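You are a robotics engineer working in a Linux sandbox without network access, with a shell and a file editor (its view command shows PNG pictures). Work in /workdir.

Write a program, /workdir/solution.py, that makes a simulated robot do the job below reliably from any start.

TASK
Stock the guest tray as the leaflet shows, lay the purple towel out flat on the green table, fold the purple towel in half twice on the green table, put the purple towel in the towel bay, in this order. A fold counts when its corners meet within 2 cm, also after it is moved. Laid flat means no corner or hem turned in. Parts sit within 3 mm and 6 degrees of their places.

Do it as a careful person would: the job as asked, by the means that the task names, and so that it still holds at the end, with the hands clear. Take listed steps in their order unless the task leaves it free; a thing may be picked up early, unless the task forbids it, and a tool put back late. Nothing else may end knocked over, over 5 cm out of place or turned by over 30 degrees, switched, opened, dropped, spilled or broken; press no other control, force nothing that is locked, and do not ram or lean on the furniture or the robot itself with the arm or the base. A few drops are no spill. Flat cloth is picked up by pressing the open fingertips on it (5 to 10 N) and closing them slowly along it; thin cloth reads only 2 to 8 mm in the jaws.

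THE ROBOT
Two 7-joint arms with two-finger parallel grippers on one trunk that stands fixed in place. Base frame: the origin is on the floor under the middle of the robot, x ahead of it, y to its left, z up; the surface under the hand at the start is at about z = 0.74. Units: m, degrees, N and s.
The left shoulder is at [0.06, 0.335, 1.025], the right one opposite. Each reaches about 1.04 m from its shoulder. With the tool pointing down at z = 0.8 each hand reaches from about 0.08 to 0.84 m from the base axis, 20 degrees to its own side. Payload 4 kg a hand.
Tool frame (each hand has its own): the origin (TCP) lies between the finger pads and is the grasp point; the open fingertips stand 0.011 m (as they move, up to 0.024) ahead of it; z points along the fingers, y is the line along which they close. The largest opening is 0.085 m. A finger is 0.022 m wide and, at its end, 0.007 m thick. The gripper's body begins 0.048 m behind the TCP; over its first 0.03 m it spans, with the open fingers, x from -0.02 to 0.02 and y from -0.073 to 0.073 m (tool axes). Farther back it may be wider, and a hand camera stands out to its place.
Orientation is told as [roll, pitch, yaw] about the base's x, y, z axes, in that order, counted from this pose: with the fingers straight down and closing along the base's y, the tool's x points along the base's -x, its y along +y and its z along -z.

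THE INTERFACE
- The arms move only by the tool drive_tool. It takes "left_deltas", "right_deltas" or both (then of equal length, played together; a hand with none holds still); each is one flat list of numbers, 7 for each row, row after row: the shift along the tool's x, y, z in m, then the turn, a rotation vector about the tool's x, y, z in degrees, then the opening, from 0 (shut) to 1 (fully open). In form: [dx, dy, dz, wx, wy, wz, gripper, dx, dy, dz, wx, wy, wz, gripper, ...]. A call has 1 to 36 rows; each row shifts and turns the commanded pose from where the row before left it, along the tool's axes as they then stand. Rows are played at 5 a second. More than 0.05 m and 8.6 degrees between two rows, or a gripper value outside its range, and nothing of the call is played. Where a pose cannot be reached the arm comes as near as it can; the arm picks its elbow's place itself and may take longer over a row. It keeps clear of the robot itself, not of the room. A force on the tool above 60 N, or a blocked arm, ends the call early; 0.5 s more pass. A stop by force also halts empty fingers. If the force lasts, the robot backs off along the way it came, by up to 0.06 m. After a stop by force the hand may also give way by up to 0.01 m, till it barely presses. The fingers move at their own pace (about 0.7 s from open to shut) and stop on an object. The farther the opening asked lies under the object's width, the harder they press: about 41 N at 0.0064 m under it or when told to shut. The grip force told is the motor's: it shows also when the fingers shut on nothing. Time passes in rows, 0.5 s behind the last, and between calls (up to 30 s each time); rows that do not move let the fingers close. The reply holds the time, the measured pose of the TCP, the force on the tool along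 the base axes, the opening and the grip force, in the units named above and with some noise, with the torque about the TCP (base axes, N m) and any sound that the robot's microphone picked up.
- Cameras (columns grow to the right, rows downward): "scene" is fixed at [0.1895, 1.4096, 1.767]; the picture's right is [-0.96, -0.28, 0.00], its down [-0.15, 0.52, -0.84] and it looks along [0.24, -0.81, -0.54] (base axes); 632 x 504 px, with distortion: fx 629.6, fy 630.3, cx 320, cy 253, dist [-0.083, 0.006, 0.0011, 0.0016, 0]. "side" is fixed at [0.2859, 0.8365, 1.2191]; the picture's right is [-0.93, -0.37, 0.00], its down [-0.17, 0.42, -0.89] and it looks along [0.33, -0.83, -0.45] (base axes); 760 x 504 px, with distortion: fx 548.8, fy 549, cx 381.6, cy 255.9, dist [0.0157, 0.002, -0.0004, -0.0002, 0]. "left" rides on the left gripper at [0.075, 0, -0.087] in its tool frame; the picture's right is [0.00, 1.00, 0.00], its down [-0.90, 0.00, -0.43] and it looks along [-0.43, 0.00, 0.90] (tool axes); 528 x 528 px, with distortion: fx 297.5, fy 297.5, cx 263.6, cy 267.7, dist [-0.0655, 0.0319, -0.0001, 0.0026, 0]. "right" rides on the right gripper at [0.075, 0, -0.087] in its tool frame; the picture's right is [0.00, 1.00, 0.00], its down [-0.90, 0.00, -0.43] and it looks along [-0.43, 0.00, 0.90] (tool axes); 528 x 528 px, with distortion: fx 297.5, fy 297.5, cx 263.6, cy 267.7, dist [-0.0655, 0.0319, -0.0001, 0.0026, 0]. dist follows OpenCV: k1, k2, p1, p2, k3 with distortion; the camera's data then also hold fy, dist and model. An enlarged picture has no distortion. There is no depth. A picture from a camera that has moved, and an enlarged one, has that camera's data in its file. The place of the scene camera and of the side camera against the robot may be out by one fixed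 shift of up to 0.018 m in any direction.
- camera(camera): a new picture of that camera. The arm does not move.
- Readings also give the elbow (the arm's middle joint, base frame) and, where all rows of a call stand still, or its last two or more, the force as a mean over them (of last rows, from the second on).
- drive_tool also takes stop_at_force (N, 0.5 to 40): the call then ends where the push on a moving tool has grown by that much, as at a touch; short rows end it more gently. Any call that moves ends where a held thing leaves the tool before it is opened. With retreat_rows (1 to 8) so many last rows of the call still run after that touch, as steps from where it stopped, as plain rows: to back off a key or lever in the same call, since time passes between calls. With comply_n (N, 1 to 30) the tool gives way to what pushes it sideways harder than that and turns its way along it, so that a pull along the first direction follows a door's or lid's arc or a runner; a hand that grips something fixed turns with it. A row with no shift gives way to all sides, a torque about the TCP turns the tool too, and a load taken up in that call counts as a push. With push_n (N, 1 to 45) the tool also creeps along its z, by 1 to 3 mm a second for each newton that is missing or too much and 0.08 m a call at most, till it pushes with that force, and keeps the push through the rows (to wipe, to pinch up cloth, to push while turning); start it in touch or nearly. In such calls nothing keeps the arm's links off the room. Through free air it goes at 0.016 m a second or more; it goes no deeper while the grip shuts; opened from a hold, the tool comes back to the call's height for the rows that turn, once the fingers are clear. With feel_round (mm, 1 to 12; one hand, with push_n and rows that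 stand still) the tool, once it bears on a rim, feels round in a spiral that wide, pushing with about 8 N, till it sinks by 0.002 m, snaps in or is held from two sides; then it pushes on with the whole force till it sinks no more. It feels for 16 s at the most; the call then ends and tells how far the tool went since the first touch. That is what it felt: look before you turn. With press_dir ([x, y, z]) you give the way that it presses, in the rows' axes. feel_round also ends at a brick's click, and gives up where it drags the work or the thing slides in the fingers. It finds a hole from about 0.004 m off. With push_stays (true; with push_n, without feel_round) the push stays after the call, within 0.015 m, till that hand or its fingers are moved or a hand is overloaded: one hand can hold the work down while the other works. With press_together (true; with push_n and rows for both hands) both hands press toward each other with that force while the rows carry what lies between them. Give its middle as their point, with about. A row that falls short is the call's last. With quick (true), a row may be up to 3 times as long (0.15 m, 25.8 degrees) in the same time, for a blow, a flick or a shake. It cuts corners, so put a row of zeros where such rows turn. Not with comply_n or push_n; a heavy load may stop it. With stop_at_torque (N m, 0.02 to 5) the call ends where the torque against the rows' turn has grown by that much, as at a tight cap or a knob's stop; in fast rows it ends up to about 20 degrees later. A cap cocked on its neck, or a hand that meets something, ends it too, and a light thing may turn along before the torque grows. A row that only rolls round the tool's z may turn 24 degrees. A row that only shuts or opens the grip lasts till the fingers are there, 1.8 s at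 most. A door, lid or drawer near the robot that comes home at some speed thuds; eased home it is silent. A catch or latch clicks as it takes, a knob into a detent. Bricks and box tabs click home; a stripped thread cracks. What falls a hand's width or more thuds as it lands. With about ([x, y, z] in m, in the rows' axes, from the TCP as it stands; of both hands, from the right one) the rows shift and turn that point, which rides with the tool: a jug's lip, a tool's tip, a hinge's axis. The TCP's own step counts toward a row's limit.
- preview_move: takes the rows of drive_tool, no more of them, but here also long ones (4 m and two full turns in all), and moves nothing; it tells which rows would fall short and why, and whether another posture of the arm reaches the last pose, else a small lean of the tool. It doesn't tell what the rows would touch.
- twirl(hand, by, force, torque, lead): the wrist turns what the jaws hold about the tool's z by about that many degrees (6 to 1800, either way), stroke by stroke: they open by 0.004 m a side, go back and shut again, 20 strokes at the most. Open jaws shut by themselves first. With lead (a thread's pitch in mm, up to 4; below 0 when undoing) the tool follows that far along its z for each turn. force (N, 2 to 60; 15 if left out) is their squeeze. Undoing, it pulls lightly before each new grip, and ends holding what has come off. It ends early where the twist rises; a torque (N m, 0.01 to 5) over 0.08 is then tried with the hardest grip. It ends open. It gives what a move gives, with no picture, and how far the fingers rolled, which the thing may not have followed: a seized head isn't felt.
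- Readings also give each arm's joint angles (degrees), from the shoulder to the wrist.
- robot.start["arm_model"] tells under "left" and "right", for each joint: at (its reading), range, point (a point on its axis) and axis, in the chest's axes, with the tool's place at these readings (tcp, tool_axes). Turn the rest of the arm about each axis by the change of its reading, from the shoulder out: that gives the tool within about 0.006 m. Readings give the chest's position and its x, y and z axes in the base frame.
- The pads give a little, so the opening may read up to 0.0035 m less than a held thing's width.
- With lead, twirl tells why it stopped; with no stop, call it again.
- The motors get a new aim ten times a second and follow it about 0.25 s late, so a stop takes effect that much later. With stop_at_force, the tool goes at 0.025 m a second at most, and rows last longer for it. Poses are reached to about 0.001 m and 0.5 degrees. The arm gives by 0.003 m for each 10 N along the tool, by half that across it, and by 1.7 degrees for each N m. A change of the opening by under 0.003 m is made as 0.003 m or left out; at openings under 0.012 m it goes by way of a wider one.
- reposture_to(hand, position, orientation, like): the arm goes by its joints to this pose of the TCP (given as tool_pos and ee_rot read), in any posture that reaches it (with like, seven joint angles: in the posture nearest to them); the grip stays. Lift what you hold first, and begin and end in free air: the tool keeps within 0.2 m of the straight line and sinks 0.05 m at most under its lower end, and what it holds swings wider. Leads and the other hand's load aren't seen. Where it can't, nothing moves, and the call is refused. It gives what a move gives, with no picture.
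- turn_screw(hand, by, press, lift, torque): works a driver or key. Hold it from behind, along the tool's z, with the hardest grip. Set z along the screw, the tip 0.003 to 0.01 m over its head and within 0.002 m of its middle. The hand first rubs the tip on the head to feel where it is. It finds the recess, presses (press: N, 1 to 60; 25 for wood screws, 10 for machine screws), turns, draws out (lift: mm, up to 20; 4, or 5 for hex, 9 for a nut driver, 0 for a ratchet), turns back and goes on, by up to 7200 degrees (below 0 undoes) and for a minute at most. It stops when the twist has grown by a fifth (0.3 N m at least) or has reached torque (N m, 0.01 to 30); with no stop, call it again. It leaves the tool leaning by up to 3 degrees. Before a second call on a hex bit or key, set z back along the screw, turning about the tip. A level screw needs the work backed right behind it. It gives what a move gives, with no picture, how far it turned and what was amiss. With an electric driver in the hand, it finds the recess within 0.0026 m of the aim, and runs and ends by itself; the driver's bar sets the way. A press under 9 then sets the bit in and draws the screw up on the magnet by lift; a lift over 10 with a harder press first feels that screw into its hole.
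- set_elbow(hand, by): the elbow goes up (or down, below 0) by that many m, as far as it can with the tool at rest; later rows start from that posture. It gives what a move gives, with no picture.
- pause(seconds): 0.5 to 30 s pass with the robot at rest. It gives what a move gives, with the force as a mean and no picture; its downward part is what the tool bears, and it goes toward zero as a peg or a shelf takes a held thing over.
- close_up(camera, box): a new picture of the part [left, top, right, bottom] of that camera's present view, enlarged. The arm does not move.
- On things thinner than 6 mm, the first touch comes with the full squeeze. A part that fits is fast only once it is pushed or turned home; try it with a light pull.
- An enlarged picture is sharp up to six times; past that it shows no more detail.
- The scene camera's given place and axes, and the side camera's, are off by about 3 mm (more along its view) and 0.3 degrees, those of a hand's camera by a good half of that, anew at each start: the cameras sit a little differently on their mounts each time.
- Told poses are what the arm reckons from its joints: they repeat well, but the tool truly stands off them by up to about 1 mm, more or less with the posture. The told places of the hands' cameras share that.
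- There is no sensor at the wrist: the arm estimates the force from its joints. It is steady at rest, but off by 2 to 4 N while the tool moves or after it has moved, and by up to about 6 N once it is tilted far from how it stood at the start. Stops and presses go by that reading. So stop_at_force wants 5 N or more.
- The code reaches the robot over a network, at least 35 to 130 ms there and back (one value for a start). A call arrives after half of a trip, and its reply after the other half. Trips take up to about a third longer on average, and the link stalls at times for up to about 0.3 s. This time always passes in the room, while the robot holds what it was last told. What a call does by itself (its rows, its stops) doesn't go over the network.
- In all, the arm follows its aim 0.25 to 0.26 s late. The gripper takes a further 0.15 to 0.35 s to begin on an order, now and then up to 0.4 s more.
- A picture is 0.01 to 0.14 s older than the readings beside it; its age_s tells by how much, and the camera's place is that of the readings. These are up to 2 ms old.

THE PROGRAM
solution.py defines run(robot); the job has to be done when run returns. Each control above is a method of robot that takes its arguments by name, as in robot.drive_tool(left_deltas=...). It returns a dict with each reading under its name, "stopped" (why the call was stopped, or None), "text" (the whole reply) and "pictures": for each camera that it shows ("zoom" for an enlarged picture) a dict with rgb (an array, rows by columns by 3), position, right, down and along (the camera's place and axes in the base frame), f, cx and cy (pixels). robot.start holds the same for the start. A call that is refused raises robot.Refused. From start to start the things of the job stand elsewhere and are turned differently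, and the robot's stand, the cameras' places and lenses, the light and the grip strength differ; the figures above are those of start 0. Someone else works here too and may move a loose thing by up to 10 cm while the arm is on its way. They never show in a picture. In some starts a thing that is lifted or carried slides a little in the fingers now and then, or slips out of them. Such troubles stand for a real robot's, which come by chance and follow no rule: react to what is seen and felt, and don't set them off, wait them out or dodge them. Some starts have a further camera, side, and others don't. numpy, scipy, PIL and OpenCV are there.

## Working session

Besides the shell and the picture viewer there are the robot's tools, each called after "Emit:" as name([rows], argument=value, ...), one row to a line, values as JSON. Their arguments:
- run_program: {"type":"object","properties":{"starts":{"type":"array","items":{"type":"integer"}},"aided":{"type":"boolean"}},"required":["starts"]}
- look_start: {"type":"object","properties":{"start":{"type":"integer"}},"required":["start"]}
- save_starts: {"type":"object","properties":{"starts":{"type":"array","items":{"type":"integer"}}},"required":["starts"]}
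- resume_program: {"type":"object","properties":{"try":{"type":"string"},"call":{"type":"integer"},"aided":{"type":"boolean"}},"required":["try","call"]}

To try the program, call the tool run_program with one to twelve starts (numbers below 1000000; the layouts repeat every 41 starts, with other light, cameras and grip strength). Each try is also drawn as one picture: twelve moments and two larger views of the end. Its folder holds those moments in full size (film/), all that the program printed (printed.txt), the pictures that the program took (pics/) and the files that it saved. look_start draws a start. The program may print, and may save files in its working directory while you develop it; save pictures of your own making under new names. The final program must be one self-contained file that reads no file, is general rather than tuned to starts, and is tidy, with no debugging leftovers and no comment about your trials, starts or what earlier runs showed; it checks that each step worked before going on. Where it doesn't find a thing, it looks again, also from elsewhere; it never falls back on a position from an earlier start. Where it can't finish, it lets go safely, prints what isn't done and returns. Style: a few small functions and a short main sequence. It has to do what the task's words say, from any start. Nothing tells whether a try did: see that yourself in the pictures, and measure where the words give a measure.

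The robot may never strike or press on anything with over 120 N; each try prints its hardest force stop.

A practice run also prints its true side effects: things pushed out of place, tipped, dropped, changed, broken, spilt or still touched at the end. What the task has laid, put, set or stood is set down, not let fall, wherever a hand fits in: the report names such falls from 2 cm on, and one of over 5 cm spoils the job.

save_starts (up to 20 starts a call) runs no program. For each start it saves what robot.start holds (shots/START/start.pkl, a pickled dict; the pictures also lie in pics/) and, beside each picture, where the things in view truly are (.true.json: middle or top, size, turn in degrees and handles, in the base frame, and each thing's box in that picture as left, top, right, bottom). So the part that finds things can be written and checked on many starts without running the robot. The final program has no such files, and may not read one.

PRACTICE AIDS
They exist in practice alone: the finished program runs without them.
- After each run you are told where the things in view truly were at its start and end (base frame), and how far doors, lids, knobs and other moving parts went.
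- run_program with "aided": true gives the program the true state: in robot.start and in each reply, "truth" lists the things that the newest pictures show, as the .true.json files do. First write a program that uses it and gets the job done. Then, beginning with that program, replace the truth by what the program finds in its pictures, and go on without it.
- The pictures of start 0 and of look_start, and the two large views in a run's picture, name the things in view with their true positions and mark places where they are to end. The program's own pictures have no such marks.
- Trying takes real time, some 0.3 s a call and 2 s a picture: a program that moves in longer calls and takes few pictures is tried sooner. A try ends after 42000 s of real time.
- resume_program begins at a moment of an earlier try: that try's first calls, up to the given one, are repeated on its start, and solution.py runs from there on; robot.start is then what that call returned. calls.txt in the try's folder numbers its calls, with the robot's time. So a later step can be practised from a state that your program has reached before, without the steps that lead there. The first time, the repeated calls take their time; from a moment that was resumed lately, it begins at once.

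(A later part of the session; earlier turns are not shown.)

Emit:
run_program(starts=[507,527,512,495,516,502,499,505,520,525,528,522], aided=true)

```text
start 507: the program ran to its end; ended at 700 s after 333 calls; force stops 0; side effects: none; picture: runs/070_start507/film.png
truly, at the start (base frame, m): guest tray middle [0.744, -0.579, 0.753], turned 39.0 degrees; green rinsing cup middle [0.608, 0.287, 0.784], turned -90.0 degrees; green cup lid middle [0.518, 0.287, 0.761], turned -90.0 degrees; shampoo bottle middle [0.687, 0.171, 0.79], turned -90.0 degrees; body wash bottle middle [0.617, 0.171, 0.79], turned -90.0 degrees; white soap dish middle [0.407, 0.177, 0.754], turned 158.0 degrees; yellow soap bar middle [0.432, 0.306, 0.759], turned -104.0 degrees; toothbrush box middle [0.693, 0.306, 0.827], turned -90.0 degrees; toothbrush box middle [0.692, 0.246, 0.827], turned -90.0 degrees; purple towel middle [0.582, -0.122, 0.754], its own corners [[0.709, 0.002, 0.743], [0.462, 0.048, 0.744], [0.468, -0.244, 0.743], [0.666, -0.294, 0.758]], 62% lying open; green table top [0.77, -0.1, 0.74], turned -90.0 degrees; towel bay top [0.788, -0.633, 0.745], turned 39.0 degrees
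truly, at the end (base frame, m): guest tray middle [0.744, -0.578, 0.753], turned 39.0 degrees; green rinsing cup middle [0.612, -0.512, 0.791], turned -103.0 degrees; green cup lid middle [0.612, -0.512, 0.836], turned -86.0 degrees; shampoo bottle middle [0.713, -0.518, 0.788], turned 39.0 degrees; body wash bottle middle [0.762, -0.479, 0.788], turned 39.0 degrees; white soap dish middle [0.658, -0.563, 0.769], turned 39.0 degrees; yellow soap bar middle [0.659, -0.563, 0.776], turned -141.0 degrees; toothbrush box middle [0.665, -0.46, 0.825], turned -141.0 degrees; toothbrush box middle [0.711, -0.423, 0.825], turned -141.0 degrees; purple towel middle [0.781, -0.633, 0.76], its own corners [[0.78, -0.743, 0.758], [0.777, -0.733, 0.765], [0.779, -0.735, 0.748], [0.776, -0.742, 0.753]], 26% lying open; green table top [0.77, -0.1, 0.74], turned -90.0 degrees; towel bay top [0.788, -0.633, 0.745], turned 39.0 degrees; grey parts board middle [0.572, 0.232, 0.753], turned -90.0 degrees
truly, parts that move: brown carton left bottom flap turns from 90 (shut) to 0 (open) degrees: 0 at the start, 0 to 0 on the way, 0 at the end; brown carton front bottom flap turns from 90 (shut) to 0 (open) degrees: 0 at the start, 0 to 0 on the way, 0 at the end; brown carton back bottom flap turns from 90 (shut) to 0 (open) degrees: 0 at the start, 0 to 0 on the way, 0 at the end
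Trouble: the right hand fell short

start 527: the program ran to its end; ended at 610 s after 312 calls; force stops 0; side effects: none; picture: runs/070_start527/film.png
truly, at the start (base frame, m): guest tray middle [0.745, -0.462, 0.753], turned 106.0 degrees; green rinsing cup middle [0.412, 0.356, 0.784], turned -70.0 degrees; green cup lid middle [0.499, 0.355, 0.761], turned -87.0 degrees; shampoo bottle middle [0.675, 0.248, 0.79], turned -87.0 degrees; body wash bottle middle [0.605, 0.245, 0.79], turned -87.0 degrees; white soap dish middle [0.434, 0.249, 0.756], turned 37.0 degrees; yellow soap bar middle [0.524, 0.256, 0.759], turned -87.0 degrees; toothbrush box middle [0.673, 0.383, 0.827], turned -87.0 degrees; toothbrush box middle [0.676, 0.323, 0.827], turned -87.0 degrees; purple towel middle [0.568, -0.036, 0.754], its own corners [[0.662, 0.114, 0.743], [0.411, 0.1, 0.744], [0.486, -0.182, 0.743], [0.69, -0.184, 0.758]], 63% lying open; green table top [0.77, -0.05, 0.74], turned -90.0 degrees; towel bay top [0.812, -0.442, 0.745], turned 106.0 degrees; grey parts board middle [0.557, 0.303, 0.753], turned -87.0 degrees; leaflet middle [0.897, 0.062, 0.873], turned -86.0 degrees
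truly, at the end (base frame, m): guest tray middle [0.744, -0.461, 0.753], turned 106.0 degrees; green rinsing cup middle [0.633, -0.559, 0.791], turned -70.0 degrees; green cup lid middle [0.633, -0.559, 0.836], turned -85.0 degrees; shampoo bottle middle [0.677, -0.467, 0.788], turned 106.0 degrees; body wash bottle middle [0.659, -0.407, 0.788], turned 106.0 degrees; white soap dish middle [0.697, -0.536, 0.769], turned -73.0 degrees; yellow soap bar middle [0.698, -0.535, 0.776], turned -73.0 degrees; toothbrush box middle [0.605, -0.489, 0.825], turned -74.0 degrees; toothbrush box middle [0.589, -0.433, 0.825], turned -74.0 degrees; purple towel middle [0.809, -0.447, 0.758], its own corners [[0.762, -0.546, 0.759], [0.758, -0.542, 0.768], [0.761, -0.54, 0.748], [0.763, -0.545, 0.753]], 27% lying open; green table top [0.77, -0.05, 0.74], turned -90.0 degrees; towel bay top [0.812, -0.442, 0.745], turned 106.0 degrees; grey parts board middle [0.557, 0.303, 0.753], turned -87.0 degrees
truly, parts that move: brown carton left bottom flap turns from 90 (shut) to 0 (open) degrees: 0 at the start, 0 to 0 on the way, 0 at the end; brown carton front bottom flap turns from 90 (shut) to 0 (open) degrees: 0 at the start, 0 to 0 on the way, 0 at the end; brown carton back bottom flap turns from 90 (shut) to 0 (open) degrees: 0 at the start, 0 to 0 on the way, 0 at the end

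start 512: the program ran to its end; ended at 692 s after 322 calls; force stops 0; side effects: none; picture: runs/070_start512/film.png
truly, at the start (base frame, m): guest tray middle [0.583, -0.528, 0.753], turned -41.0 degrees; green rinsing cup middle [0.57, 0.322, 0.784], turned -94.0 degrees; green cup lid middle [0.48, 0.329, 0.761], turned -94.0 degrees; shampoo bottle middle [0.641, 0.201, 0.79], turned -94.0 degrees; body wash bottle middle [0.407, 0.26, 0.79], turned 80.0 degrees; white soap dish middle [0.367, 0.346, 0.754], turned 115.0 degrees; yellow soap bar middle [0.369, 0.209, 0.758], turned 6.0 degrees; toothbrush box middle [0.656, 0.336, 0.827], turned -94.0 degrees; toothbrush box middle [0.652, 0.276, 0.827], turned -94.0 degrees; purple towel middle [0.548, -0.073, 0.754], its own corners [[0.697, 0.021, 0.743], [0.465, 0.117, 0.744], [0.411, -0.17, 0.743], [0.594, -0.26, 0.758]], 63% lying open; green table top [0.72, -0.1, 0.74], turned -90.0 degrees; towel bay top [0.537, -0.58, 0.745], turned -41.0 degrees; grey parts board middle [0.531, 0.27, 0.753], turned -94.0 degrees; leaflet middle [0.865, -0.008, 0.873], turned -106.0 degrees
truly, at the end (base frame, m): guest tray middle [0.582, -0.528, 0.753], turned -41.0 degrees; green rinsing cup middle [0.625, -0.386, 0.791], turned -104.0 degrees; green cup lid middle [0.626, -0.386, 0.836], turned -107.0 degrees; shampoo bottle middle [0.637, -0.488, 0.788], turned -42.0 degrees; body wash bottle middle [0.683, -0.529, 0.788], turned -41.0 degrees; white soap dish middle [0.583, -0.44, 0.769], turned 139.0 degrees; yellow soap bar middle [0.582, -0.44, 0.776], turned -42.0 degrees; toothbrush box middle [0.73, -0.468, 0.825], turned 139.0 degrees; toothbrush box middle [0.685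, -0.428, 0.825], turned -41.0 degrees; purple towel middle [0.53, -0.574, 0.76], its own corners [[0.421, -0.588, 0.758], [0.429, -0.588, 0.768], [0.425, -0.589, 0.748], [0.423, -0.598, 0.753]], 26% lying open; green table top [0.72, -0.1, 0.74], turned -90.0 degrees; towel bay top [0.536, -0.58, 0.745], turned -41.0 degrees; grey parts board middle [0.531, 0.27, 0.753], turned -94.0 degrees

start 495: the program ran to its end; ended at 617 s after 296 calls; force stops 0; side effects: none; picture: runs/070_start495/film.png
truly, at the start (base frame, m): guest tray middle [0.573, -0.545, 0.753], turned -109.0 degrees; green rinsing cup middle [0.505, 0.255, 0.784], turned -90.0 degrees; green cup lid middle [0.304, 0.27, 0.758], turned 15.0 degrees; shampoo bottle middle [0.585, 0.14, 0.79], turned -90.0 degrees; body wash bottle middle [0.515, 0.14, 0.79], turned -90.0 degrees; white soap dish middle [0.3, 0.095, 0.754], turned 1.0 degrees; yellow soap bar middle [0.435, 0.155, 0.759], turned -90.0 degrees; toothbrush box middle [0.59, 0.275, 0.827], turned -90.0 degrees; toothbrush box middle [0.59, 0.215, 0.827], turned -90.0 degrees; purple towel middle [0.488, -0.157, 0.754], its own corners [[0.626, -0.046, 0.743], [0.385, 0.024, 0.744], [0.362, -0.267, 0.743], [0.554, -0.336, 0.758]], 62% lying open; green table top [0.67, -0.15, 0.74], turned -90.0 degrees; towel bay top [0.507, -0.522, 0.745], turned -109.0 degrees; grey parts board middle [0.47, 0.2, 0.753], turned -90.0 degrees
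truly, at the end (base frame, m): guest tray middle [0.573, -0.545, 0.753], turned -109.0 degrees; green rinsing cup middle [0.721, -0.53, 0.791], turned -91.0 degrees; green cup lid middle [0.722, -0.529, 0.836], turned 43.0 degrees; shampoo bottle middle [0.63, -0.579, 0.788], turned -108.0 degrees; body wash bottle middle [0.611, -0.639, 0.788], turned -109.0 degrees; white soap dish middle [0.655, -0.512, 0.769], turned 71.0 degrees; yellow soap bar middle [0.654, -0.511, 0.776], turned -109.0 degrees; toothbrush box middle [0.704, -0.602, 0.825], turned -109.0 degrees; toothbrush box middle [0.684, -0.658, 0.825], turned -109.0 degrees; purple towel middle [0.505, -0.526, 0.757], its own corners [[0.399, -0.568, 0.757], [0.407, -0.552, 0.766], [0.402, -0.558, 0.748], [0.403, -0.559, 0.754]], 27% lying open; green table top [0.67, -0.15, 0.74], turned -90.0 degrees; towel bay top [0.507, -0.522, 0.745], turned -109.0 degrees; grey parts board middle [0.47, 0.2, 0.753], turned -90.0 degrees

start 516: the program ran to its end; ended at 637 s after 313 calls; force stops 0; side effects: none; picture: runs/070_start516/film.png
truly, at the start (base frame, m): guest tray middle [0.671, -0.319, 0.753], turned -96.0 degrees; green rinsing cup middle [0.656, 0.382, 0.784], turned -88.0 degrees; green cup lid middle [0.566, 0.379, 0.761], turned -88.0 degrees; shampoo bottle middle [0.74, 0.269, 0.79], turned -88.0 degrees; body wash bottle middle [0.67, 0.267, 0.79], turned -88.0 degrees; white soap dish middle [0.454, 0.365, 0.754], turned 130.0 degrees; yellow soap bar middle [0.487, 0.258, 0.759], turned 75.0 degrees; toothbrush box middle [0.741, 0.404, 0.827], turned -88.0 degrees; toothbrush box middle [0.743, 0.344, 0.827], turned -88.0 degrees; purple towel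 middle [0.626, 0.012, 0.754], its own corners [[0.787, 0.084, 0.743], [0.571, 0.213, 0.744], [0.476, -0.064, 0.743], [0.645, -0.179, 0.758]], 63% lying open; green table top [0.82, 0.0, 0.74], turned -90.0 degrees; towel bay top [0.601, -0.311, 0.745], turned -96.0 degrees
truly, at the end (base frame, m): guest tray middle [0.671, -0.319, 0.753], turned -96.0 degrees; green rinsing cup middle [0.812, -0.273, 0.791], turned -96.0 degrees; green cup lid middle [0.812, -0.273, 0.836], turned -99.0 degrees; shampoo bottle middle [0.735, -0.34, 0.788], turned -97.0 degrees; body wash bottle middle [0.729, -0.402, 0.788], turned -97.0 degrees; white soap dish middle [0.743, -0.269, 0.769], turned -97.0 degrees; yellow soap bar middle [0.742, -0.269, 0.776], turned 83.0 degrees; toothbrush box middle [0.803, -0.406, 0.825], turned -96.0 degrees; toothbrush box middle [0.81, -0.347, 0.825], turned -96.0 degrees; purple towel middle [0.599, -0.32, 0.758], its own corners [[0.512, -0.387, 0.756], [0.511, -0.382, 0.766], [0.513, -0.381, 0.748], [0.519, -0.389, 0.752]], 27% lying open; green table top [0.82, 0.0, 0.74], turned -90.0 degrees; towel bay top [0.601, -0.311, 0.745], turned -96.0 degrees; grey parts board middle [0.623, 0.326, 0.753], turned -88.0 degrees

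start 502: the program ran to its end; ended at 578 s after 282 calls; force stops 0; side effects: none; picture: runs/070_start502/film.png
truly, at the start (base frame, m): guest tray middle [0.731, -0.587, 0.753], turned 29.0 degrees; green rinsing cup middle [0.409, 0.241, 0.784], turned 68.0 degrees; green cup lid middle [0.501, 0.226, 0.761], turned -89.0 degrees; shampoo bottle middle [0.674, 0.116, 0.79], turned -89.0 degrees; body wash bottle middle [0.604, 0.114, 0.79], turned -89.0 degrees; white soap dish middle [0.42, 0.127, 0.756], turned -46.0 degrees; yellow soap bar middle [0.524, 0.127, 0.759], turned -89.0 degrees; toothbrush box middle [0.675, 0.251, 0.827], turned -89.0 degrees; toothbrush box middle [0.677, 0.191, 0.827], turned -89.0 degrees; purple towel middle [0.646, -0.116, 0.754], its own corners [[0.778, 0.001, 0.743], [0.534, 0.058, 0.744], [0.526, -0.233, 0.743], [0.722, -0.293, 0.758]], 63% lying open; green table top [0.77, -0.15, 0.74], turned -90.0 degrees; towel bay top [0.765, -0.649, 0.745], turned 29.0 degrees; grey parts board middle [0.557, 0.173, 0.753], turned -89.0 degrees
truly, at the end (base frame, m): guest tray middle [0.731, -0.587, 0.753], turned 29.0 degrees; green rinsing cup middle [0.612, -0.5, 0.791], turned 67.0 degrees; green cup lid middle [0.612, -0.499, 0.836], turned -88.0 degrees; shampoo bottle middle [0.712, -0.522, 0.788], turned 31.0 degrees; body wash bottle middle [0.765, -0.493, 0.788], turned 29.0 degrees; white soap dish middle [0.648, -0.557, 0.769], turned -151.0 degrees; yellow soap bar middle [0.648, -0.558, 0.776], turned -151.0 degrees; toothbrush box middle [0.725, -0.428, 0.825], turned -151.0 degrees; toothbrush box middle [0.672, -0.457, 0.825], turned -151.0 degrees; purple towel middle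 [0.767, -0.653, 0.76], its own corners [[0.739, -0.761, 0.758], [0.733, -0.75, 0.767], [0.737, -0.75, 0.748], [0.739, -0.759, 0.752]], 26% lying open; green table top [0.77, -0.15, 0.74], turned -90.0 degrees; towel bay top [0.765, -0.648, 0.745], turned 29.0 degrees; grey parts board middle [0.557, 0.173, 0.753], turned -89.0 degrees

start 499: the program ran to its end; ended at 900 s after 434 calls; force stops 0; side effects: none; picture: runs/070_start499/film.png
truly, at the start (base frame, m): guest tray middle [0.641, -0.508, 0.753], turned -83.0 degrees; green rinsing cup middle [0.601, 0.313, 0.784], turned -91.0 degrees; green cup lid middle [0.413, 0.34, 0.76], turned 119.0 degrees; shampoo bottle middle [0.68, 0.197, 0.79], turned -91.0 degrees; body wash bottle middle [0.61, 0.198, 0.79], turned -91.0 degrees; white soap dish middle [0.411, 0.223, 0.755], turned 164.0 degrees; yellow soap bar middle [0.53, 0.214, 0.759], turned -91.0 degrees; toothbrush box middle [0.687, 0.332, 0.827], turned -91.0 degrees; toothbrush box middle [0.686, 0.272, 0.827], turned -91.0 degrees; purple towel middle [0.634, -0.106, 0.754], its own corners [[0.732, 0.041, 0.743], [0.481, 0.035, 0.744], [0.547, -0.25, 0.743], [0.752, -0.257, 0.758]], 61% lying open; green table top [0.77, -0.1, 0.74], turned -90.0 degrees; towel bay top [0.572, -0.516, 0.745], turned -83.0 degrees; grey parts board middle [0.566, 0.258, 0.753], turned -91.0 degrees
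truly, at the end (base frame, m): guest tray middle [0.641, -0.508, 0.753], turned -83.0 degrees; green rinsing cup middle [0.767, -0.43, 0.791], turned -126.0 degrees; green cup lid middle [0.766, -0.43, 0.836], turned 172.0 degrees; shampoo bottle middle [0.709, -0.513, 0.788], turned -84.0 degrees; body wash bottle middle [0.717, -0.575, 0.788], turned -83.0 degrees; white soap dish middle [0.699, -0.442, 0.769], turned 98.0 degrees; yellow soap bar middle [0.7, -0.442, 0.776], turned -83.0 degrees; toothbrush box middle [0.791, -0.562, 0.825], turned -83.0 degrees; toothbrush box middle [0.784, -0.502, 0.825], turned -83.0 degrees; purple towel middle [0.571, -0.526, 0.757], its own corners [[0.497, -0.609, 0.758], [0.5, -0.603, 0.765], [0.503, -0.603, 0.748], [0.502, -0.61, 0.753]], 27% lying open; green table top [0.77, -0.1, 0.74], turned -90.0 degrees; towel bay top [0.572, -0.516, 0.745], turned -83.0 degrees; grey parts board middle [0.566, 0.258, 0.753], turned -91.0 degrees
truly, parts that move: brown carton left bottom flap turns from 90 (shut) to 0 (open) degrees: 0 at the start, 0 to 0 on the way, 0 at the end; brown carton front bottom flap turns from 90 (shut) to 0 (open) degrees: 0 at the start, 0 to 0 on the way, 0 at the end; brown carton back bottom flap turns from 90 (shut) to 0 (open) degrees: 0 at the start, 0 to 0 on the way, 0 at the end
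Trouble: stopped in row 6 (right hand): the held thing left the tool; the commanded pose is now the measured one
Trouble: stopped in row 18 (right hand): the held thing left the tool; the commanded pose is now the measured one
Trouble: stopped in row 9 (right hand): the held thing left the tool; the commanded pose is now the measured one
Trouble: stopped in row 14 (left hand): the held thing left the tool; the commanded pose is now the measured one
Trouble: stopped in row 8 (right hand): the held thing left the tool; the commanded pose is now the measured one

start 505: the program ran to its end; ended at 808 s after 383 calls; force stops 0; side effects: none; picture: runs/070_start505/film.png
truly, at the start (base frame, m): guest tray middle [0.686, -0.429, 0.753], turned 78.0 degrees; green rinsing cup middle [0.351, 0.398, 0.782], turned 171.0 degrees; green cup lid middle [0.462, 0.383, 0.761], turned -93.0 degrees; shampoo bottle middle [0.688, 0.241, 0.783], turned 0.0 degrees; body wash bottle middle [0.556, 0.263, 0.79], turned -93.0 degrees; white soap dish middle [0.371, 0.283, 0.756], turned -18.0 degrees; yellow soap bar middle [0.477, 0.282, 0.759], turned -93.0 degrees; toothbrush box middle [0.638, 0.394, 0.827], turned -93.0 degrees; toothbrush box middle [0.635, 0.334, 0.827], turned -93.0 degrees; purple towel middle [0.582, -0.002, 0.754], its own corners [[0.696, 0.133, 0.743], [0.446, 0.155, 0.744], [0.48, -0.135, 0.743], [0.682, -0.166, 0.758]], 62% lying open; green table top [0.72, 0.0, 0.74], turned -90.0 degrees; towel bay top [0.755, -0.443, 0.745], turned 78.0 degrees; grey parts board middle [0.514, 0.325, 0.753], turned -93.0 degrees
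truly, at the end (base frame, m): guest tray middle [0.686, -0.428, 0.753], turned 78.0 degrees; green rinsing cup middle [0.542, -0.46, 0.791], turned -170.0 degrees; green cup lid middle [0.543, -0.461, 0.836], turned -107.0 degrees; shampoo bottle middle [0.626, -0.401, 0.788], turned 79.0 degrees; body wash bottle middle [0.639, -0.339, 0.788], turned 78.0 degrees; white soap dish middle [0.609, -0.471, 0.769], turned -103.0 degrees; yellow soap bar middle [0.61, -0.471, 0.776], turned -102.0 degrees; toothbrush box middle [0.551, -0.387, 0.825], turned -102.0 degrees; toothbrush box middle [0.563, -0.328, 0.825], turned -102.0 degrees; purple towel middle [0.76, -0.448, 0.76], its own corners [[0.796, -0.545, 0.758], [0.806, -0.542, 0.767], [0.81, -0.54, 0.748], [0.815, -0.542, 0.754]], 26% lying open; green table top [0.72, 0.0, 0.74], turned -90.0 degrees; towel bay top [0.755, -0.443, 0.745], turned 78.0 degrees; grey parts board middle [0.514, 0.325, 0.753], turned -93.0 degrees
truly, parts that move: brown carton left bottom flap turns from 90 (shut) to 0 (open) degrees: 0 at the start, 0 to 0 on the way, 0 at the end; brown carton front bottom flap turns from 90 (shut) to 0 (open) degrees: 0 at the start, 0 to 0 on the way, 0 at the end; brown carton back bottom flap turns from 90 (shut) to 0 (open) degrees: 0 at the start, 0 to 0 on the way, 0 at the end; brown carton right bottom flap turns from 90 (shut) to 0 (open) degrees: -0 at the start, -0 to -0 on the way, -0 at the end
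Trouble: the toothbrush box does not sit in its place
Trouble: the toothbrush box lies otherwise than it seemed
Trouble: neither hand can get at the toothbrush box

start 520: the program ran to its end; ended at 637 s after 309 calls; force stops 0; side effects: none; picture: runs/070_start520/film.png
truly, at the start (base frame, m): guest tray middle [0.506, -0.389, 0.753], turned -89.0 degrees; green rinsing cup middle [0.32, 0.387, 0.783], turned -145.0 degrees; green cup lid middle [0.428, 0.371, 0.761], turned -91.0 degrees; shampoo bottle middle [0.595, 0.252, 0.79], turned -91.0 degrees; body wash bottle middle [0.525, 0.254, 0.79], turned -91.0 degrees; white soap dish middle [0.354, 0.216, 0.756], turned 61.0 degrees; yellow soap bar middle [0.445, 0.271, 0.759], turned -91.0 degrees; toothbrush box middle [0.603, 0.387, 0.827], turned -91.0 degrees; toothbrush box middle [0.602, 0.327, 0.827], turned -91.0 degrees; purple towel middle [0.564, -0.057, 0.754], its own corners [[0.71, 0.042, 0.743], [0.475, 0.13, 0.744], [0.43, -0.159, 0.743], [0.617, -0.242, 0.758]], 63% lying open; green table top [0.67, -0.05, 0.74], turned -90.0 degrees; towel bay top [0.436, -0.39, 0.745], turned -89.0 degrees; grey parts board middle [0.481, 0.315, 0.753], turned -91.0 degrees; leaflet middle [0.866, -0.16, 0.873], turned -92.0 degrees
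truly, at the end (base frame, m): guest tray middle [0.506, -0.389, 0.753], turned -89.0 degrees; green rinsing cup middle [0.64, -0.326, 0.791], turned 157.0 degrees; green cup lid middle [0.64, -0.326, 0.836], turned -149.0 degrees; shampoo bottle middle [0.573, -0.402, 0.788], turned -89.0 degrees; body wash bottle middle [0.574, -0.464, 0.788], turned -90.0 degrees; white soap dish middle [0.572, -0.331, 0.769], turned 90.0 degrees; yellow soap bar middle [0.573, -0.33, 0.776], turned -89.0 degrees; toothbrush box middle [0.649, -0.459, 0.825], turned -89.0 degrees; toothbrush box middle [0.648, -0.4, 0.825], turned -89.0 degrees; purple towel middle [0.436, -0.392, 0.76], its own corners [[0.36, -0.47, 0.759], [0.363, -0.468, 0.765], [0.363, -0.463, 0.748], [0.362, -0.473, 0.753]], 26% lying open; green table top [0.67, -0.05, 0.74], turned -90.0 degrees; towel bay top [0.436, -0.39, 0.745], turned -89.0 degrees; grey parts board middle [0.481, 0.315, 0.753], turned -91.0 degrees

start 525: the program ran to its end; ended at 650 s after 306 calls; force stops 0; side effects: none; picture: runs/070_start525/film.png
truly, at the start (base frame, m): guest tray middle [0.625, -0.577, 0.753], turned -22.0 degrees; green rinsing cup middle [0.595, 0.245, 0.784], turned -87.0 degrees; green cup lid middle [0.431, 0.294, 0.759], turned -59.0 degrees; shampoo bottle middle [0.681, 0.134, 0.79], turned -87.0 degrees; body wash bottle middle [0.611, 0.131, 0.79], turned -87.0 degrees; white soap dish middle [0.405, 0.175, 0.755], turned -173.0 degrees; yellow soap bar middle [0.53, 0.142, 0.759], turned -87.0 degrees; toothbrush box middle [0.679, 0.269, 0.827], turned -87.0 degrees; toothbrush box middle [0.682, 0.209, 0.827], turned -87.0 degrees; purple towel middle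 [0.59, -0.144, 0.754], its own corners [[0.7, -0.006, 0.743], [0.449, 0.009, 0.744], [0.492, -0.28, 0.743], [0.695, -0.305, 0.758]], 62% lying open; green table top [0.77, -0.15, 0.74], turned -90.0 degrees; towel bay top [0.6, -0.642, 0.745], turned -22.0 degrees; grey parts board middle [0.563, 0.189, 0.753], turned -87.0 degrees
truly, at the end (base frame, m): guest tray middle [0.625, -0.577, 0.753], turned -22.0 degrees; green rinsing cup middle [0.618, -0.429, 0.791], turned -93.0 degrees; green cup lid middle [0.619, -0.429, 0.836], turned -74.0 degrees; shampoo bottle middle [0.663, -0.521, 0.788], turned -22.0 degrees; body wash bottle middle [0.72, -0.544, 0.788], turned -21.0 degrees; white soap dish middle [0.596, -0.494, 0.769], turned 158.0 degrees; yellow soap bar middle [0.596, -0.495, 0.776], turned 158.0 degrees; toothbrush box middle [0.689, -0.449, 0.825], turned -22.0 degrees; toothbrush box middle [0.745, -0.471, 0.825], turned 158.0 degrees; purple towel middle [0.596, -0.645, 0.761], its own corners [[0.495, -0.684, 0.758], [0.498, -0.682, 0.768], [0.5, -0.687, 0.748], [0.499, -0.693, 0.754]], 25% lying open; green table top [0.77, -0.15, 0.74], turned -90.0 degrees; towel bay top [0.599, -0.642, 0.745], turned -22.0 degrees; grey parts board middle [0.563, 0.189, 0.753], turned -87.0 degrees
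truly, parts that move: brown carton left bottom flap turns from 90 (shut) to 0 (open) degrees: 0 at the start, 0 to 0 on the way, 0 at the end; brown carton front bottom flap turns from 90 (shut) to 0 (open) degrees: 0 at the start, 0 to 0 on the way, 0 at the end; brown carton back bottom flap turns from 90 (shut) to 0 (open) degrees: 0 at the start, 0 to 0 on the way, 0 at the end; brown carton right bottom flap turns from 90 (shut) to 0 (open) degrees: -0 at the start, -0 to -0 on the way, -0 at the end

start 528: the program ran to its end; ended at 1291 s after 662 calls; force stops 0; side effects: none; picture: runs/070_start528/film.png
truly, at the start (base frame, m): guest tray middle [0.67, -0.578, 0.753], turned -52.0 degrees; green rinsing cup middle [0.617, 0.264, 0.784], turned -93.0 degrees; green cup lid middle [0.418, 0.284, 0.758], turned 28.0 degrees; shampoo bottle middle [0.691, 0.144, 0.79], turned -93.0 degrees; body wash bottle middle [0.621, 0.148, 0.79], turned -93.0 degrees; white soap dish middle [0.462, 0.172, 0.756], turned -93.0 degrees; yellow soap bar middle [0.542, 0.167, 0.759], turned -93.0 degrees; toothbrush box middle [0.703, 0.279, 0.827], turned -93.0 degrees; toothbrush box middle [0.7, 0.219, 0.827], turned -93.0 degrees; purple towel middle [0.633, -0.105, 0.754], its own corners [[0.745, 0.032, 0.743], [0.494, 0.049, 0.744], [0.533, -0.24, 0.743], [0.736, -0.267, 0.758]], 63% lying open; green table top [0.77, -0.1, 0.74], turned -90.0 degrees; towel bay top [0.615, -0.621, 0.745], turned -52.0 degrees; grey parts board middle [0.579, 0.21, 0.753], turned -93.0 degrees
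truly, at the end (base frame, m): guest tray middle [0.669, -0.578, 0.753], turned -52.0 degrees; green rinsing cup middle [0.738, -0.447, 0.791], turned -106.0 degrees; green cup lid middle [0.737, -0.447, 0.836], turned 46.0 degrees; shampoo bottle middle [0.728, -0.549, 0.788], turned -51.0 degrees; body wash bottle middle [0.768, -0.599, 0.788], turned -52.0 degrees; white soap dish middle [0.685, -0.492, 0.769], turned 128.0 degrees; yellow soap bar middle [0.685, -0.492, 0.776], turned 128.0 degrees; toothbrush box middle [0.789, -0.501, 0.825], turned -52.0 degrees; toothbrush box middle [0.824, -0.548, 0.825], turned 128.0 degrees; purple towel middle [0.608, -0.626, 0.758], its own corners [[0.605, -0.737, 0.758], [0.608, -0.731, 0.765], [0.604, -0.728, 0.748], [0.606, -0.736, 0.752]], 26% lying open; green table top [0.77, -0.1, 0.74], turned -90.0 degrees; towel bay top [0.613, -0.621, 0.745], turned -52.0 degrees; grey parts board middle [0.579, 0.21, 0.753], turned -93.0 degrees
Trouble: the toothbrush box would not go into its seat
Trouble: the toothbrush box would not go into its seat
Trouble: the toothbrush box would not go into its seat
Trouble: the toothbrush box would not go into its seat
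Trouble: the toothbrush box would not go into its seat
Trouble: stopped in row 32 (right hand): the held thing left the tool; the commanded pose is now the measured one
Trouble: neither hand can get at the soap dish
Trouble: stopped in row 5 (right hand): the held thing left the tool; the commanded pose is now the measured one

start 522: the program ran to its end; ended at 701 s after 327 calls; force stops 0; side effects: none; picture: runs/070_start522/film.png
truly, at the start (base frame, m): guest tray middle [0.641, -0.502, 0.753], turned -55.0 degrees; green rinsing cup middle [0.6, 0.342, 0.784], turned -94.0 degrees; green cup lid middle [0.51, 0.348, 0.761], turned -94.0 degrees; shampoo bottle middle [0.427, 0.355, 0.79], turned -4.0 degrees; body wash bottle middle [0.449, 0.44, 0.755], turned -3.0 degrees; white soap dish middle [0.417, 0.264, 0.756], turned 71.0 degrees; yellow soap bar middle [0.523, 0.247, 0.759], turned -94.0 degrees; toothbrush box middle [0.686, 0.356, 0.827], turned -94.0 degrees; toothbrush box middle [0.682, 0.296, 0.827], turned -94.0 degrees; purple towel middle [0.569, -0.049, 0.754], its own corners [[0.7, 0.069, 0.743], [0.455, 0.125, 0.744], [0.45, -0.167, 0.743], [0.646, -0.225, 0.758]], 62% lying open; green table top [0.77, -0.05, 0.74], turned -90.0 degrees; towel bay top [0.584, -0.542, 0.745], turned -55.0 degrees; grey parts board middle [0.561, 0.289, 0.753], turned -94.0 degrees
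truly, at the end (base frame, m): guest tray middle [0.641, -0.502, 0.753], turned -55.0 degrees; green rinsing cup middle [0.717, -0.375, 0.791], turned -109.0 degrees; green cup lid middle [0.717, -0.374, 0.836], turned -99.0 degrees; shampoo bottle middle [0.703, -0.476, 0.788], turned -56.0 degrees; body wash bottle middle [0.738, -0.527, 0.788], turned -54.0 degrees; white soap dish middle [0.663, -0.416, 0.769], turned -55.0 degrees; yellow soap bar middle [0.663, -0.417, 0.776], turned -55.0 degrees; toothbrush box middle [0.799, -0.48, 0.825], turned 125.0 degrees; toothbrush box middle [0.765, -0.431, 0.825], turned -55.0 degrees; purple towel middle [0.579, -0.54, 0.759], its own corners [[0.479, -0.506, 0.758], [0.48, -0.516, 0.767], [0.475, -0.517, 0.748], [0.468, -0.522, 0.754]], 27% lying open; green table top [0.77, -0.05, 0.74], turned -90.0 degrees; towel bay top [0.583, -0.542, 0.745], turned -55.0 degrees; grey parts board middle [0.561, 0.289, 0.753], turned -94.0 degrees
```

```bash
cd /workdir && python3 dev/tx.py 070; python3 dev/oh.py 070; ls runs/070_start528 | grep -v -E '^(v|w|s|t)[0-9]' | tr '\n' ' '
```

```text
070_495 d2 T0 l1  AB,DC   1, 11   1, -4 | aim  -4,  7 | ABD   3, 10  -4,  2   3, -4 zB 21 [14 14] | bay   0, 10  -3, -7  -1,  1 zB 21 [17 17] 
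070_499 d1 T5 r1  AB,DC   4, 15   2, -1 | aim  -3, 11 | ABD   5, 12  -3, 11   4,  0 zB 21 [12 13] | bay   7,  5   3, -1   2,  7 zB 20 [ 7  8] 
070_502 d1 T0 r1  AB,DC   4, 16   1,  1 | aim  -5, 16 | ABD   7, 12   2,  7   5,  2 zB 22 [10 13] | bay   4, 10   3, -2   3,  9 zB 22 [12 12] 
070_505 d1 T3 l1  AB,DC   1, 18   2, -3 | aim  -1,  5 | ABD   7, -4  -2,  5   5, -3 zB 21 [12 12] | bay   7,-13   3, -4   1,  5 zB 22 [19 19] 
070_507 d2 T1 r1  AB,DC   2, 11   5, -4 | aim  -1,  4 | ABD  11,  3   2, -2   7, -4 zB 22 [10 11] | bay   5,  7   0, -3   7,  3 zB 20 [10 10] 
070_512 d2 T0 l1  AB,DC   0, 14  -2, -4 | aim  -5,  7 | ABD   3,  5  -1, -1   0, -4 zB 24 [ 9  9] | bay   4,  2  -3, -3  -4,  8 zB 23 [10 11] 
070_516 d2 T0 l1  AB,DC   0, 17  -6, -1 | aim  -5,  8 | ABD   4,  6   0,  5  -4,  0 zB 21 [10 10] | bay   1,  6   2,  1  -6,  8 zB 21 [10 10] 
070_520 d1 T0 l1  AB,DC  -1, 13   0,  4 | aim  -2, 14 | ABD   2,  8   1,  2   3,  5 zB 21 [ 6  8] | bay   3,  7   0,  5   2, 10 zB 20 [10 10] 
070_522 d2 T0 l1  AB,DC   4, 18  -1, -1 | aim  -4, 11 | ABD   7,-11   0, -3   2, -1 zB 21 [11 13] | bay   6,-10  -2, -5   0,  9 zB 22 [19 19] 
070_525 d2 T0 r1  AB,DC   0, 14   2, -5 | aim  -1,  6 | ABD   5,  5   2,  0   4, -5 zB 23 [10 10] | bay   6, -1   4, -4  -1,  6 zB 23 [ 9 11] 
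070_527 d2 T0 r1  AB,DC  -2, 14  -3, -4 | aim  -4,  8 | ABD   1,  3  -2,  4   0, -3 zB 24 [ 6  7] | bay   1,  6   3,  1   0,  5 zB 23 [ 5  6] 
070_528 d1 T8 r1  AB,DC   2, 13   3,  1 | aim  -2, 12 | ABD   6,  9  -2,  9   6,  1 zB 23 [ 9 11] | bay   5,  7  -1,  5   4,  7 zB 20 [ 8  9] 
070_507  overhang near..far [ 4 -1 -2 -5] w 0.0133 before [ 3 -1 -3] change [3 0 7]
070_520  overhang near..far [ 0  0  0 -3] w 0.0129 before [7 1 4] change [-1  3  4]
070_505  overhang near..far [ 4  1  1 -2] w 0.012  before [-4  5 -3] change [-8 -8  8]
070_522  overhang near..far [ 1  1  1 -1] w 0.0124 before [-11  -2  -1] change [ 1 -1  9]
070_527  overhang near..far [ 6  1 -1 -2] w 0.0132 before [ 3  3 -2] change [ 2 -3  8]
070_512  overhang near..far [ 6  2  0 -2] w 0.0124 before [ 5 -1 -3] change [-3 -2 12]
070_525  overhang near..far [ 6  2 -1 -3] w 0.0132 before [ 4  0 -5] change [-5 -3 11]
070_528  overhang near..far [ 7  3  0 -3] w 0.0127 before [9 8 1] change [-1 -4  6]
070_516  overhang near..far [10  5  1  0] w 0.0127 before [6 4 0] change [ 0 -3  7]
070_499  overhang near..far [10  6  1 -3] w 0.0128 before [12 11  0] change [ -7 -11   6]
070_502  overhang near..far [ 8  7  1 -3] w 0.0125 before [11  6  2] change [-1 -8  6]
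070_495  overhang near..far [13 10  4 -2] w 0.0127 before [10  1 -3] change [ 0 -8  4]
calls.txt film film.png log.txt pics printed.txt solution.py 
```

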